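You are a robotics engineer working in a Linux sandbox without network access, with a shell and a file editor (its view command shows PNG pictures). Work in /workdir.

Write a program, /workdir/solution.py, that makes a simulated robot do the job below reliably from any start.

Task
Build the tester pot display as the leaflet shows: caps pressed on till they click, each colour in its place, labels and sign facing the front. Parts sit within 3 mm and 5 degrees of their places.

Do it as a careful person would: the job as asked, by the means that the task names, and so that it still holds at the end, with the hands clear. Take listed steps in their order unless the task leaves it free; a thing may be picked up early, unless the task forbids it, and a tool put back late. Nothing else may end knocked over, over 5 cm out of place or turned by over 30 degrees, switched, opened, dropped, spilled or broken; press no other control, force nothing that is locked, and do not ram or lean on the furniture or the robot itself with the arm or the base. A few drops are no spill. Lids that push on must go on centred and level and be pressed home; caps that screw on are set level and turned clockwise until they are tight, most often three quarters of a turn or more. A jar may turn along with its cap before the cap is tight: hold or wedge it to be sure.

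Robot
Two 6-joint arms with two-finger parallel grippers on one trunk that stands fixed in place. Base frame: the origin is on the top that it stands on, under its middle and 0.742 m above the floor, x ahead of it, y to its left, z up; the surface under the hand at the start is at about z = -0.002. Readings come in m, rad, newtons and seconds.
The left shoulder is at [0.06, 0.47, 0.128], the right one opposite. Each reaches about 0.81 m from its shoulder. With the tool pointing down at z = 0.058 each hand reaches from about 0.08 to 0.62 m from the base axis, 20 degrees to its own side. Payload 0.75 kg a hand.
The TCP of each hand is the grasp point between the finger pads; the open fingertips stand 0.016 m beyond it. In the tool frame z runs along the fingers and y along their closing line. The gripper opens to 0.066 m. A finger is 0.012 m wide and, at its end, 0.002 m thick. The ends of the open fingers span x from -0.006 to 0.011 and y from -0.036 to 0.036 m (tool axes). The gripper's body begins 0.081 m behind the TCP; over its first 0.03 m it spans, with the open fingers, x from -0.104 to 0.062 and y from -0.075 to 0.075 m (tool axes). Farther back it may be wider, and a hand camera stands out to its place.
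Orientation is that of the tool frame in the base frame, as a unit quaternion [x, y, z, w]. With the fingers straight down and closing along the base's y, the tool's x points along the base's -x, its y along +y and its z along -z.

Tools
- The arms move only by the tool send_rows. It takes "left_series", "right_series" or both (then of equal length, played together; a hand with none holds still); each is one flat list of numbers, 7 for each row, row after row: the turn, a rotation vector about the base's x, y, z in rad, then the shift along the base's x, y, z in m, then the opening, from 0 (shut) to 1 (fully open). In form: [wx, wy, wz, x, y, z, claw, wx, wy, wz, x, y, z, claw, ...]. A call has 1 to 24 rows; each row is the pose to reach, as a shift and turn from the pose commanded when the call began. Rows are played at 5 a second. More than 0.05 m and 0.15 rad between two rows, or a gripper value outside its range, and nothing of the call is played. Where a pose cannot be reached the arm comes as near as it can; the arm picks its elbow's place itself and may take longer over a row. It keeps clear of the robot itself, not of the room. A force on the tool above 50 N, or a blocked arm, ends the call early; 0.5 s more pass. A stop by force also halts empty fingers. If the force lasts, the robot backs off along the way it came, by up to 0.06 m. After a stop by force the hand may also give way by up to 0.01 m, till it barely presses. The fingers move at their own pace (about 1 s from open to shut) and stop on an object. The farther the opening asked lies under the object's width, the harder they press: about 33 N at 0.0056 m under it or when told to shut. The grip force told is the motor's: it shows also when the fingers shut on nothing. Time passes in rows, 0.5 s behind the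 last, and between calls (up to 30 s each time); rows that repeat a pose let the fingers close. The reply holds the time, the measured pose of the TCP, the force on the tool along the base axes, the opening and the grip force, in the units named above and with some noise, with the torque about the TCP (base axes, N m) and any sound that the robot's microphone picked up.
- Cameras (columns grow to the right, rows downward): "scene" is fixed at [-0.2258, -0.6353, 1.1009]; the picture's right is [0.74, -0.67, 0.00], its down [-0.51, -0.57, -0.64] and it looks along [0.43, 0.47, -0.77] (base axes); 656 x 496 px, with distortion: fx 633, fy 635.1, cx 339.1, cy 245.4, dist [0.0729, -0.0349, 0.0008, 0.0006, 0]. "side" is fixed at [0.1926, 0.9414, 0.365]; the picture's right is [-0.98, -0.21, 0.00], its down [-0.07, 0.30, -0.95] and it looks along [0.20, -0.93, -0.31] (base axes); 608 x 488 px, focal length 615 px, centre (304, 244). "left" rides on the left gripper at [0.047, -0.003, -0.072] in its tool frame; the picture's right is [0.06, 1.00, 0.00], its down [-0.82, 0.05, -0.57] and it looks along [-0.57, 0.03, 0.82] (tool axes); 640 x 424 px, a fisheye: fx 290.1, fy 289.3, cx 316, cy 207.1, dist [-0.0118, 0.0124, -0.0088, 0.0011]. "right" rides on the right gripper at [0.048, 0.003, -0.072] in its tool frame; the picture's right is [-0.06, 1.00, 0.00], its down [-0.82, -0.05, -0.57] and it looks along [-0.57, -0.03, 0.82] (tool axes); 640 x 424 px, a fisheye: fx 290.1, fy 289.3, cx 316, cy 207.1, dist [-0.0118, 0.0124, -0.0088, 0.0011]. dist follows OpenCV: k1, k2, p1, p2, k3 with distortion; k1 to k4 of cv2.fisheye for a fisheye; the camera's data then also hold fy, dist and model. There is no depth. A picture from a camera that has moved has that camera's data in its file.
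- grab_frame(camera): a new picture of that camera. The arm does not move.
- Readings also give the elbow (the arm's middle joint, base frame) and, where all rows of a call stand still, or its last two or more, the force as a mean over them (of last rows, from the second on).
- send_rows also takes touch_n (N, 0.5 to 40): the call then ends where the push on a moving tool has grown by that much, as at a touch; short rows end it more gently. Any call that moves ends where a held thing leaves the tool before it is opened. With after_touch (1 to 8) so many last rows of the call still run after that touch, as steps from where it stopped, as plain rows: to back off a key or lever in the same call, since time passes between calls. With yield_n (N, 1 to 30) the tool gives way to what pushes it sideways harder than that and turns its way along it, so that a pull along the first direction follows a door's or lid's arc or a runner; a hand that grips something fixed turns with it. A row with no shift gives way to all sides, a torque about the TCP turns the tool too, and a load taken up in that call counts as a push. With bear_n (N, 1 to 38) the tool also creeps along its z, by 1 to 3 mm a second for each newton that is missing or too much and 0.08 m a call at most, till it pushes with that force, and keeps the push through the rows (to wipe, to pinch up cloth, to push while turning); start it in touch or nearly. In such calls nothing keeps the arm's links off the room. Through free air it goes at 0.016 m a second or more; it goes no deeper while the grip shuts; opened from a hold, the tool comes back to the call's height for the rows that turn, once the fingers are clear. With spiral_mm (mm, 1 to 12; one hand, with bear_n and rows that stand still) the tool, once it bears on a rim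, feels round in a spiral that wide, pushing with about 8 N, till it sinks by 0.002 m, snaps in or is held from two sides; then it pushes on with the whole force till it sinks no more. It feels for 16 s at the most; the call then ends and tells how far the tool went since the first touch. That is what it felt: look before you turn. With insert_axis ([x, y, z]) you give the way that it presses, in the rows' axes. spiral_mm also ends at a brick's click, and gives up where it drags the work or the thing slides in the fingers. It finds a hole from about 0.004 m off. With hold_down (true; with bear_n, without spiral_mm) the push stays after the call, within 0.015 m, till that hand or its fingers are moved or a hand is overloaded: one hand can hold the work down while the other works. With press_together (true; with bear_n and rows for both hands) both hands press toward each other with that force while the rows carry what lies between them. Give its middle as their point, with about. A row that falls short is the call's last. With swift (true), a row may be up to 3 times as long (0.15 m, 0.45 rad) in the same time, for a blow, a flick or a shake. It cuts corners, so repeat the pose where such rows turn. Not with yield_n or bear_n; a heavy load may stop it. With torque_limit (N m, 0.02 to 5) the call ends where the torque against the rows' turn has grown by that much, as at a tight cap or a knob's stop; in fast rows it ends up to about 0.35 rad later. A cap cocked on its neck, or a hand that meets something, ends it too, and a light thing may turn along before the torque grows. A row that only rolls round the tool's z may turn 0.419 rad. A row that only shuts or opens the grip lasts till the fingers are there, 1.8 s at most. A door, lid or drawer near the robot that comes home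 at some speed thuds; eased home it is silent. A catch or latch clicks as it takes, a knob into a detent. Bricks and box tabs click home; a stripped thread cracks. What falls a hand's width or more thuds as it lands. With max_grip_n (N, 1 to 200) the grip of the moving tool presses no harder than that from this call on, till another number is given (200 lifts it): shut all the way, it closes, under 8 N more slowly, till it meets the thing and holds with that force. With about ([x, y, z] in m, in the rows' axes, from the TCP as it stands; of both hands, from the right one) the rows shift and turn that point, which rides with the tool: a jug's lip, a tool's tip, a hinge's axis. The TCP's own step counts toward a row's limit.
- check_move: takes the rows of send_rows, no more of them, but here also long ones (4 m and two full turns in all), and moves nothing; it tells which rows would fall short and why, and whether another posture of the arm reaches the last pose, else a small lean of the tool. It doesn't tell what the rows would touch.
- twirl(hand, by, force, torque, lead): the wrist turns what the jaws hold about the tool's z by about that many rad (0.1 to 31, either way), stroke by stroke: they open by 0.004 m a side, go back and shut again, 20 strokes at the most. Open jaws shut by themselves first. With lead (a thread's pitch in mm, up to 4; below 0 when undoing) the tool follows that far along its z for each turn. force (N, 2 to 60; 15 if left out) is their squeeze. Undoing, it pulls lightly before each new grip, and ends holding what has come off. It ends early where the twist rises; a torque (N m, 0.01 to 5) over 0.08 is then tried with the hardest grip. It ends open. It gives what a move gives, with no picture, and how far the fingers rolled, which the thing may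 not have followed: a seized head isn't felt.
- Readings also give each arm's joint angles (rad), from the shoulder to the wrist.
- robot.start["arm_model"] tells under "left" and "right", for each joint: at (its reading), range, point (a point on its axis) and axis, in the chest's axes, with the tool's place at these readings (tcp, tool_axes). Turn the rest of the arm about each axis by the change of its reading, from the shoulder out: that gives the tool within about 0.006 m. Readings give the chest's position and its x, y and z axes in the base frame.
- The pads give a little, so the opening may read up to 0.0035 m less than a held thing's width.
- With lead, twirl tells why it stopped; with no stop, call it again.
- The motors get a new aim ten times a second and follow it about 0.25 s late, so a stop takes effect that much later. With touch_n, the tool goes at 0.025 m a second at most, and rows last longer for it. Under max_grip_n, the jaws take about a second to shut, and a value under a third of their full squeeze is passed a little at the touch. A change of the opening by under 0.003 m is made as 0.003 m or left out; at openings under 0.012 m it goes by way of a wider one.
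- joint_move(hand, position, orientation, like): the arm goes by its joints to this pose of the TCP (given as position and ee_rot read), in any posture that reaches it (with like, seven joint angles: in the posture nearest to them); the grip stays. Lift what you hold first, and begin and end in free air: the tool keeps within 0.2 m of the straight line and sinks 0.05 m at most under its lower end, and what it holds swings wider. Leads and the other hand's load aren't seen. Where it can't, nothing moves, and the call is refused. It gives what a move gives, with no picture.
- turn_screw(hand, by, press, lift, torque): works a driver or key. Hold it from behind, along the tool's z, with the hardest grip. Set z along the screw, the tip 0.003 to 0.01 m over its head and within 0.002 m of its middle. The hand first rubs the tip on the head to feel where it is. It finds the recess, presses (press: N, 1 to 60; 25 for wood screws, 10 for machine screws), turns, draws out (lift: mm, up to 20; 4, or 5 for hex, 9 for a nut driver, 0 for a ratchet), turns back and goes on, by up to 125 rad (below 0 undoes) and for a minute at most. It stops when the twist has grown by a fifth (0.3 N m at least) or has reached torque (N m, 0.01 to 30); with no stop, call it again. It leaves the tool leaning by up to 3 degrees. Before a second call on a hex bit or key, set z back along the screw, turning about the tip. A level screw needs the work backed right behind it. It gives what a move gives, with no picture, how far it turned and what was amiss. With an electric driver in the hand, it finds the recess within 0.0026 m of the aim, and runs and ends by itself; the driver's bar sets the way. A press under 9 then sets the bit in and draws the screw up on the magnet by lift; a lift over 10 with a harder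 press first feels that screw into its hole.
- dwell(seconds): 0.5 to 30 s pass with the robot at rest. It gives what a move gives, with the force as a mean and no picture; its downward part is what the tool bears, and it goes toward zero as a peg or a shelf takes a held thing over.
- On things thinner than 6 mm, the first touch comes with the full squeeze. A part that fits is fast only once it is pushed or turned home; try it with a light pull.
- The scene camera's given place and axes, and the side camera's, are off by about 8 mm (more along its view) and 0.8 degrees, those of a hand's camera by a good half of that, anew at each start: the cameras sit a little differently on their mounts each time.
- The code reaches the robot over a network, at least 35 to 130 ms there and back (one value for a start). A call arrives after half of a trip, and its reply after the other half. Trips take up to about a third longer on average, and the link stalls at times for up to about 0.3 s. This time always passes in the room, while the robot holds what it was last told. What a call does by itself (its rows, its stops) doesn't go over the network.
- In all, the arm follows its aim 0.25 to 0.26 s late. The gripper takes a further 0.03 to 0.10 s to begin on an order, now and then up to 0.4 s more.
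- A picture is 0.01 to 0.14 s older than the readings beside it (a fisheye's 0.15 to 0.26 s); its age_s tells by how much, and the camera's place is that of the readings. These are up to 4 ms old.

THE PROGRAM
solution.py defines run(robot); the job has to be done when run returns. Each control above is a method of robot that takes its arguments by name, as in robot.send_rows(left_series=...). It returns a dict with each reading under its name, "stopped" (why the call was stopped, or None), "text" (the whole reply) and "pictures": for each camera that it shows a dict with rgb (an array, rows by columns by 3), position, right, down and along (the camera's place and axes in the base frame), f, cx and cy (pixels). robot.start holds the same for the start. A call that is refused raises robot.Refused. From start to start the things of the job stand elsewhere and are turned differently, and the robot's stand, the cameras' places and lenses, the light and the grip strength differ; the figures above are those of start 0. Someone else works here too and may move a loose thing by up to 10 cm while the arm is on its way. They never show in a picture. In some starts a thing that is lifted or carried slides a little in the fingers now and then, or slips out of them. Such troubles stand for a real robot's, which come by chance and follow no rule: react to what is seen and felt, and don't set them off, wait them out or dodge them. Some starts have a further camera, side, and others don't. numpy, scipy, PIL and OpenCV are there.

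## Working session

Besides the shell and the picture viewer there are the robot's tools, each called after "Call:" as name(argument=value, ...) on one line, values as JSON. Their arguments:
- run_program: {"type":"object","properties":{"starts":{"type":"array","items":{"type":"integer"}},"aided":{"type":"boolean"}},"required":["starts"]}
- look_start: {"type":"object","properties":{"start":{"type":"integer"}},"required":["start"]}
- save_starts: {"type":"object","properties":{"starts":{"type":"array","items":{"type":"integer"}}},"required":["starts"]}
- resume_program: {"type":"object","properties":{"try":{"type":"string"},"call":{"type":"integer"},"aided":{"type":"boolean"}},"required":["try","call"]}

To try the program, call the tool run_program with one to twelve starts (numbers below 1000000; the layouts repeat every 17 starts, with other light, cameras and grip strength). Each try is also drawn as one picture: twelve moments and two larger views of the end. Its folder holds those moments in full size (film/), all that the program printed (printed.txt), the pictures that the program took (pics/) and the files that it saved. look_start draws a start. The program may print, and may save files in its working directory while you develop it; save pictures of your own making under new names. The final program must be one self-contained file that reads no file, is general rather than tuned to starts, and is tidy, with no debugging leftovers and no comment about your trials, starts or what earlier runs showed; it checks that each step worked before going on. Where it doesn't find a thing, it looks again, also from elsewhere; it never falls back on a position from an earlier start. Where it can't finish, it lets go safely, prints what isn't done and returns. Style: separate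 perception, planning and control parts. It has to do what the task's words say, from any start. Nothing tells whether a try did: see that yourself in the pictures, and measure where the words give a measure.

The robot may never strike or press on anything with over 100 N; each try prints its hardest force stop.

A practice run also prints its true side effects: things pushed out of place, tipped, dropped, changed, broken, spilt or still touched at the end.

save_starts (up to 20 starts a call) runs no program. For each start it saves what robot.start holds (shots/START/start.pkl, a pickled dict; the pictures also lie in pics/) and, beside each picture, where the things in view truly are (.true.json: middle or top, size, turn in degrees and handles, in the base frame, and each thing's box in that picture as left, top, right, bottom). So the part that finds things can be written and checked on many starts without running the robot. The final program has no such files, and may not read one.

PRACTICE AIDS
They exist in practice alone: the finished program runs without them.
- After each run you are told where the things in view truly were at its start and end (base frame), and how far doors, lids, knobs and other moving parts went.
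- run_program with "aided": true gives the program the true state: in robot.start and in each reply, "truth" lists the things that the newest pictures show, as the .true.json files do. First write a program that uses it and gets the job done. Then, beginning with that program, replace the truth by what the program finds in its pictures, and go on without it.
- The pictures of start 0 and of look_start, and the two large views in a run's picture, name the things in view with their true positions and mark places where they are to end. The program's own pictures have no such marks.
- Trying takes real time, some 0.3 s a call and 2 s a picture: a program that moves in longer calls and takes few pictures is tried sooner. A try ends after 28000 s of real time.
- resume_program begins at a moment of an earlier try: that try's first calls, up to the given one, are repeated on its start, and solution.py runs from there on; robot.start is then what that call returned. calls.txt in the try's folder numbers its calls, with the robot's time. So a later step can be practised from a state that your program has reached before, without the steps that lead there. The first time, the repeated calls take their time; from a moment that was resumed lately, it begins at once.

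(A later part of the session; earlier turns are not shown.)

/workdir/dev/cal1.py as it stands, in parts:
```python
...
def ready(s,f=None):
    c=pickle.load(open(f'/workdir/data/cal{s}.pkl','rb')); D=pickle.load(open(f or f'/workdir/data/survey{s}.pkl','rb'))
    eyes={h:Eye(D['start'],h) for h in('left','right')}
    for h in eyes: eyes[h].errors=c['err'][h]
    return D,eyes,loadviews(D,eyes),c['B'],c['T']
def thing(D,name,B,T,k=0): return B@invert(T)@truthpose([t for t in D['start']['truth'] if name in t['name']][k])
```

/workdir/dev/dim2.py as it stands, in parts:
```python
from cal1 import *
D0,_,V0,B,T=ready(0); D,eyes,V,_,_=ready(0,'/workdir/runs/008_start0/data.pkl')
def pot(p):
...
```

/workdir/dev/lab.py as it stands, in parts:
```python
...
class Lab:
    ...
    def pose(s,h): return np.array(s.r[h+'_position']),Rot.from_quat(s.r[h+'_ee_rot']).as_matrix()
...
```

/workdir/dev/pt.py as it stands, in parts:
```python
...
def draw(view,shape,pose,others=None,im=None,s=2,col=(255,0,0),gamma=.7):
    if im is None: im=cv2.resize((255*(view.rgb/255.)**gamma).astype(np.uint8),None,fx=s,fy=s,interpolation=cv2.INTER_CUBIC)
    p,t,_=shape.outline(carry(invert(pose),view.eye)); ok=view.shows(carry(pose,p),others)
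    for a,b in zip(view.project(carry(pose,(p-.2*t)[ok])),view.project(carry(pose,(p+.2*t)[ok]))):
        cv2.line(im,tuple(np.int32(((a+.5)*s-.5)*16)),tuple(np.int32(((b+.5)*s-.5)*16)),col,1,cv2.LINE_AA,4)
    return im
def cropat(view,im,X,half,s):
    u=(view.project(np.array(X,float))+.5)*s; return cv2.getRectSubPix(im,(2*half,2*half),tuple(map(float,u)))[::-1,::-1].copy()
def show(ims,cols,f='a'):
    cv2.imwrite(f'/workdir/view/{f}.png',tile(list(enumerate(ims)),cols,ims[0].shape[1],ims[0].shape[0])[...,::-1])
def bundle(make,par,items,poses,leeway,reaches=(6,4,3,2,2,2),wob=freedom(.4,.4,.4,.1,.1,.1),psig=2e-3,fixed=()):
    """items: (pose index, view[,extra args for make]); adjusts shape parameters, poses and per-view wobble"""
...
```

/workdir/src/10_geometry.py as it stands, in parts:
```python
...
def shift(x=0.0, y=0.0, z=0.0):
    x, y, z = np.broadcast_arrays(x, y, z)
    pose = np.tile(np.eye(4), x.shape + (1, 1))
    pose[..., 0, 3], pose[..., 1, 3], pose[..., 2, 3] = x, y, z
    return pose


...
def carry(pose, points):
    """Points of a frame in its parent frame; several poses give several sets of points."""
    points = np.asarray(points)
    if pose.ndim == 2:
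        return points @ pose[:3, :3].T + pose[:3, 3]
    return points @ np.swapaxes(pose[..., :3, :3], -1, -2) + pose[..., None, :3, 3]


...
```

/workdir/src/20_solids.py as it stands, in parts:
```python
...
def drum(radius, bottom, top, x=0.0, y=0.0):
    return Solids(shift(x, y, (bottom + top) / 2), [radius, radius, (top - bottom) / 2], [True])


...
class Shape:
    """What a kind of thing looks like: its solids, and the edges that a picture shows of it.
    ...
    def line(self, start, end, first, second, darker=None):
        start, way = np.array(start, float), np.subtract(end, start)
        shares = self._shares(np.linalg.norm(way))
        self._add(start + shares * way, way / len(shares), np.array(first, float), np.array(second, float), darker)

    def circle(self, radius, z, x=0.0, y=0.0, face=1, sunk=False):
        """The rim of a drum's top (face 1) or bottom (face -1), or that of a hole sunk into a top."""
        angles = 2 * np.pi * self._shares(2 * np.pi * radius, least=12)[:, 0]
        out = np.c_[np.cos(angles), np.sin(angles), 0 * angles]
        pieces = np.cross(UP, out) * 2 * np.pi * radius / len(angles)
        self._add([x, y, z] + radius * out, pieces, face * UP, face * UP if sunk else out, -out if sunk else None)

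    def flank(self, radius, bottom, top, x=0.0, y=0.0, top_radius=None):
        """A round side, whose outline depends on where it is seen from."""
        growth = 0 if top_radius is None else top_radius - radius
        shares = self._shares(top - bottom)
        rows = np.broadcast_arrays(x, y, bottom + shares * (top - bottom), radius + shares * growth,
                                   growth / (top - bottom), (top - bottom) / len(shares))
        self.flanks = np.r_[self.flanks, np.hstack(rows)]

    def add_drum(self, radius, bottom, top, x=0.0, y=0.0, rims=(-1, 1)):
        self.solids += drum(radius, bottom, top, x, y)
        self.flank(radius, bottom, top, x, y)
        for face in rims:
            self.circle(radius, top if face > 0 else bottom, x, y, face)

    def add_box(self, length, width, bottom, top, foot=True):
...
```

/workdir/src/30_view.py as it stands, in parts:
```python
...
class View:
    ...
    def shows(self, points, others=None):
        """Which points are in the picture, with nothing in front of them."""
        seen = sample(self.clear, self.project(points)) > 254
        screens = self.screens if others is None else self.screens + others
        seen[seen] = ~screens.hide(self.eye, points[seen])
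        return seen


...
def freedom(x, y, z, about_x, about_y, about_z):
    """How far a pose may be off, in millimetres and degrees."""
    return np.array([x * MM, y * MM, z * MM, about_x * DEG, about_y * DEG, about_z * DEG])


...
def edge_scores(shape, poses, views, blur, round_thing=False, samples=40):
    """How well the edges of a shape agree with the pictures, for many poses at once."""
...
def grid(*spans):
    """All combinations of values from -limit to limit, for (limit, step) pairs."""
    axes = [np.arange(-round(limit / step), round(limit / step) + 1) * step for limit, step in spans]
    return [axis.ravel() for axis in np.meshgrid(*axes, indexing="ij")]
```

View /workdir/view/a.png

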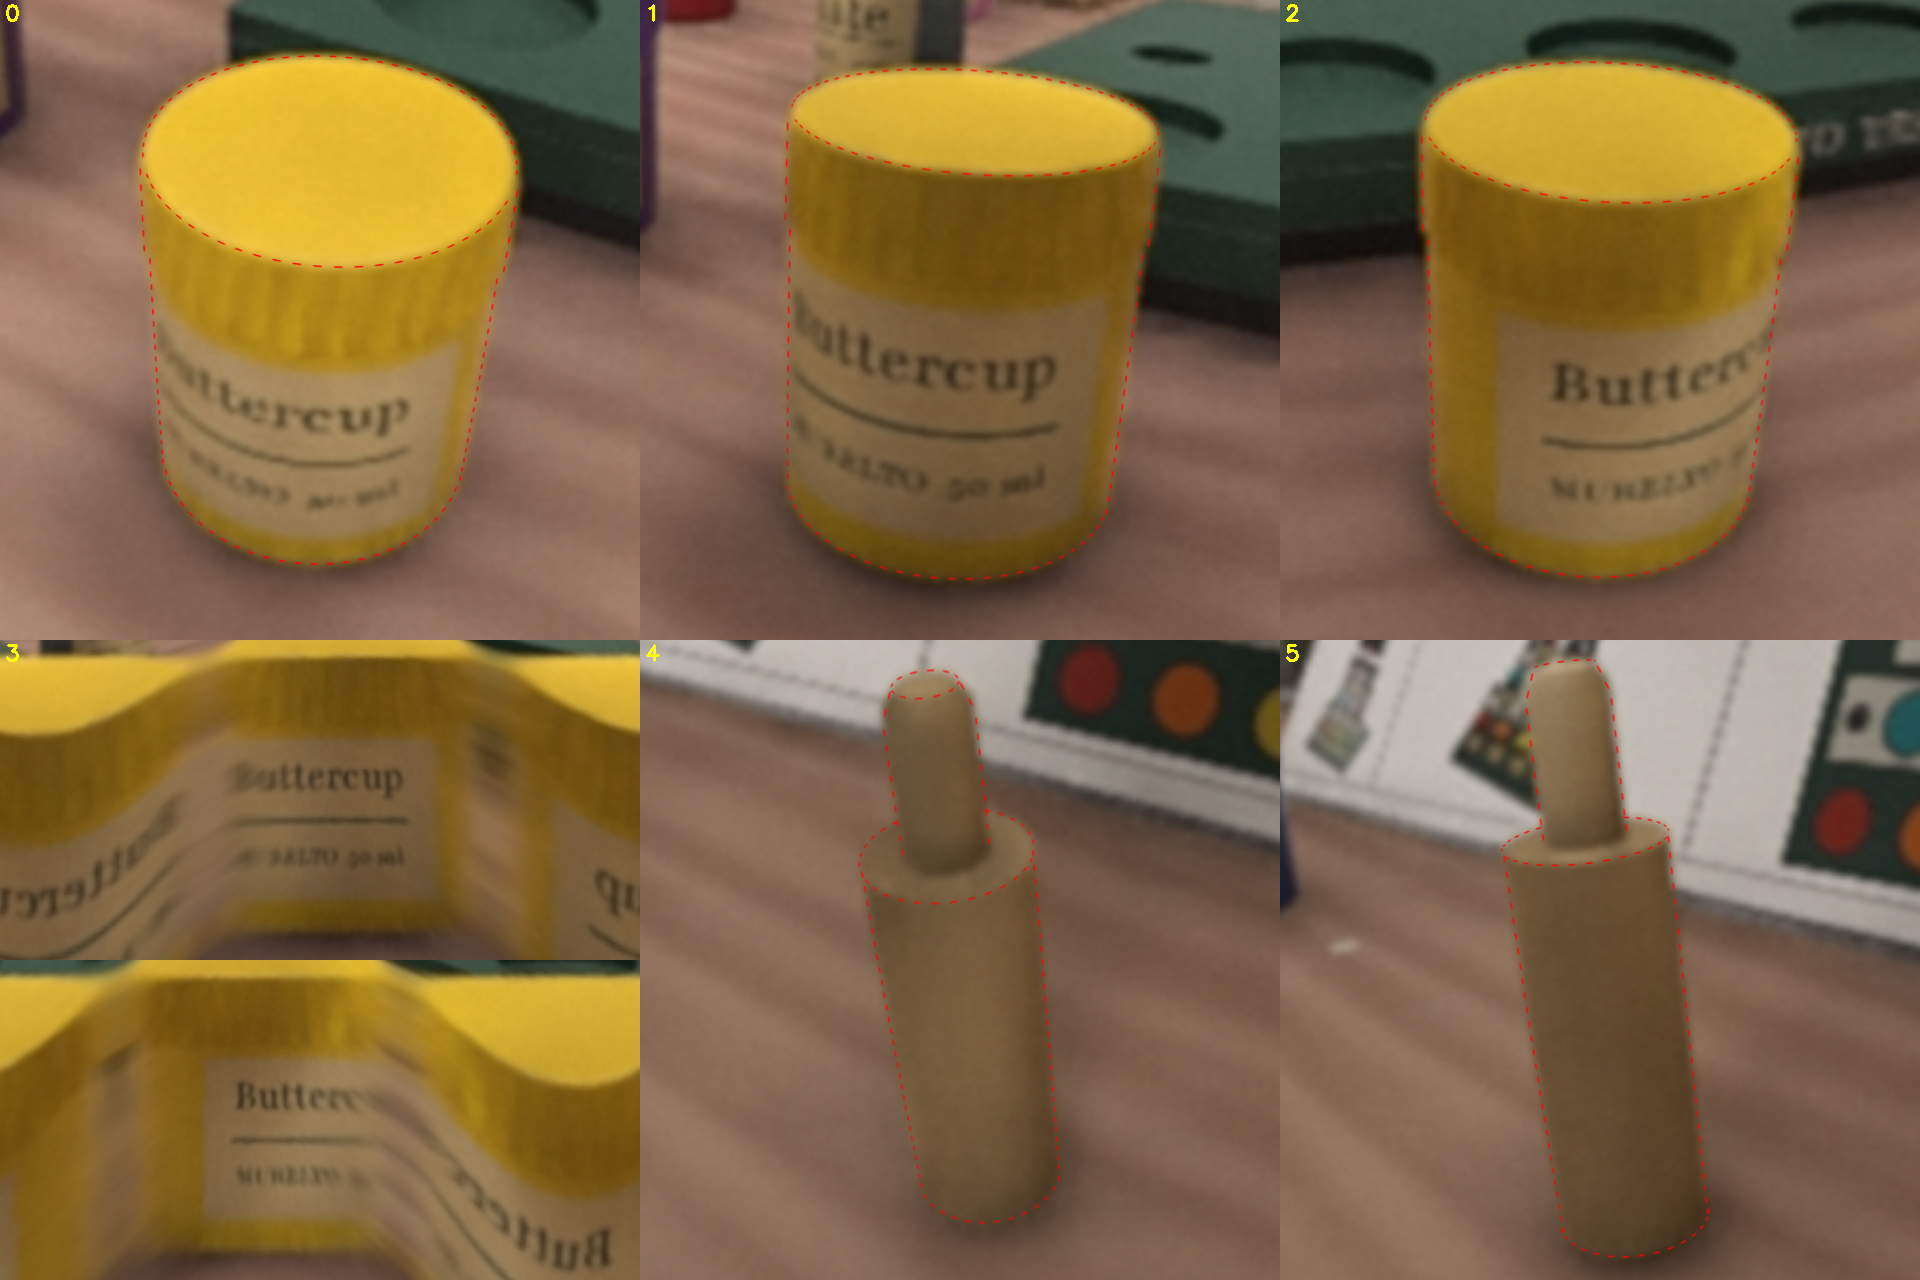

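```bash
cd /workdir/dev && cat > dim3.py <<'EOF'
from cal1 import *
D0,_,V0,B,T=ready(0); D,eyes,V,_,_=ready(0,'/workdir/runs/008_start0/data.pkl')
x,y=grid((15*MM,MM),(15*MM,MM)); ims=[]
def near(P,d=.3): return [v for v in V+V0 if np.linalg.norm(v.eye-P[:3,3])<d and v.shows(P[None,:3,3]+[0,0,.02])[0]]
def do(mk,par,P,tag,half,s,zc,idx,fixed=(),rnd=False,wide=1,lee=freedom(5,5,.5,.3,.3,2)):
    VV=[v for v in V if v.tag==tag]; VV+=[v for v in near(P) if v not in VV]
    C=P@shift(x*wide,y*wide); P=C[edge_scores(mk(par),C,VV,2,rnd).argmax()]
    p,PS,Tw=bundle(mk,par,[(0,v) for v in VV],[P],lee,reaches=(8,5,3,2,2),fixed=fixed); print(tag,len(VV),PS[0][:3,3]*1000,B[2,3]*1000)
    for i in idx: ims.append(cropat(VV[i],draw(VV[i],mk(p),PS[i],s=s,gamma=.6),carry(PS[i],zc),half,s))
    return PS[0]
def cap(p):
    s=Shape(-1,1.5*MM); s.add_drum(p['r'],0,p['zs'],rims=(-1,)); s.flank(p['r'],p['zs'],p['h'],top_radius=p['rt']); s.circle(p['rt'],p['h']); s.solids+=drum(p['rt'],0,p['h']); return s
v=[v for v in V if v.tag=='cap'][2]; r=v.pose[:3,:3]@v.lens.ray(np.array([639-(1519-1280),423-(712-424.)])); c=v.eye+r*(B[2,3]+.008-v.eye[2])/r[2]
do(cap,dict(r=.0085,zs=.013,h=.016,rt=.005),shift(c[0],c[1],B[2,3]),'cap',240,7,[0,0,.008],(1,2),rnd=True,lee=freedom(5,5,1,.3,.3,.1))
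def shelf(p):
    s=Shape(1,4*MM); s.add_box(p['L'],p['W'],0,.01)
    for k in(-1,0,1): s.circle(p['rr'],.01,k*p['x'],sunk=True)
    for k in(-1,1): s.circle(p['hr'],.01,k*p['hx'],sunk=True)
    return s
do(shelf,dict(L=.242,W=.054,rr=.022,x=.064,hr=.0055,hx=.105),thing(D0,'long shelf',B,T),'shelf',240,4,[-.085,0,.01],(0,1))
def arch(p):
    s=Shape(-1,3*MM); s.add_box(p['L'],p['W'],p['zb'],p['h'])
    for k in(-1,1): s.add_drum(p['r'],0,p['zb'],k*p['x'],rims=(-1,)); s.line([-.07,k*p['sw'],p['h']],[.07,k*p['sw'],p['h']],UP,UP,darker=[0,-k,0]); s.line([k*p['sl'],-.002,p['h']],[k*p['sl'],.002,p['h']],UP,UP,darker=[-k,0,0])
    return s
do(arch,dict(L=.17,W=.019,zb=.064,h=.08,r=.009,x=.073,sw=.003,sl=.078),thing(D0,'arch',B,T),'arch',240,3.5,[.055,0,.045],(0,1,2,3))
def sign(p):
    s=Shape(0,3*MM); s.add_box(p['L'],.004,p['zb'],p['h'],foot=False); return s
do(sign,dict(L=.152,zb=.012,h=.07),thing(D0,'sign',B,T),'sign',240,1.7,[0,0,.03],(0,1,2),fixed=('zb',))
v=[v for v in V if v.tag=='rack'][1]; ims.append(cropat(v,cv2.resize(v.rgb,None,fx=2,fy=2),carry(thing(D0,'long post',B,T),[0,-.03,.04]),240,2))
show(ims,4)
EOF
python dim3.py
```

```text
r=9.18(0.05) zs=12.88(1.66) h=15.82(0.11) rt=9.37(0.05) med 0.12
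cap 9 [ 509.05 -160.85   -1.72] -2.139272936231672
L=242.63(0.32) W=54.05(0.08) rr=22.14(0.03) x=64.05(0.09) hr=5.49(0.06) hx=105.18(0.15) med 0.12
shelf 8 [ 324.13 -126.32   -1.95] -2.139272936231672
L=168.40(0.39) W=18.77(0.07) zb=63.28(0.24) h=79.97(0.26) r=9.14(0.05) x=73.23(0.16) sw=2.61(0.03) sl=77.49(0.26) med 0.15
arch 5 [544.78 352.16   5.89] -2.139272936231672
L=157.50(0.55) h=72.04(0.64) med 0.20
sign 8 [560.71 360.64   5.99] -2.139272936231672
```

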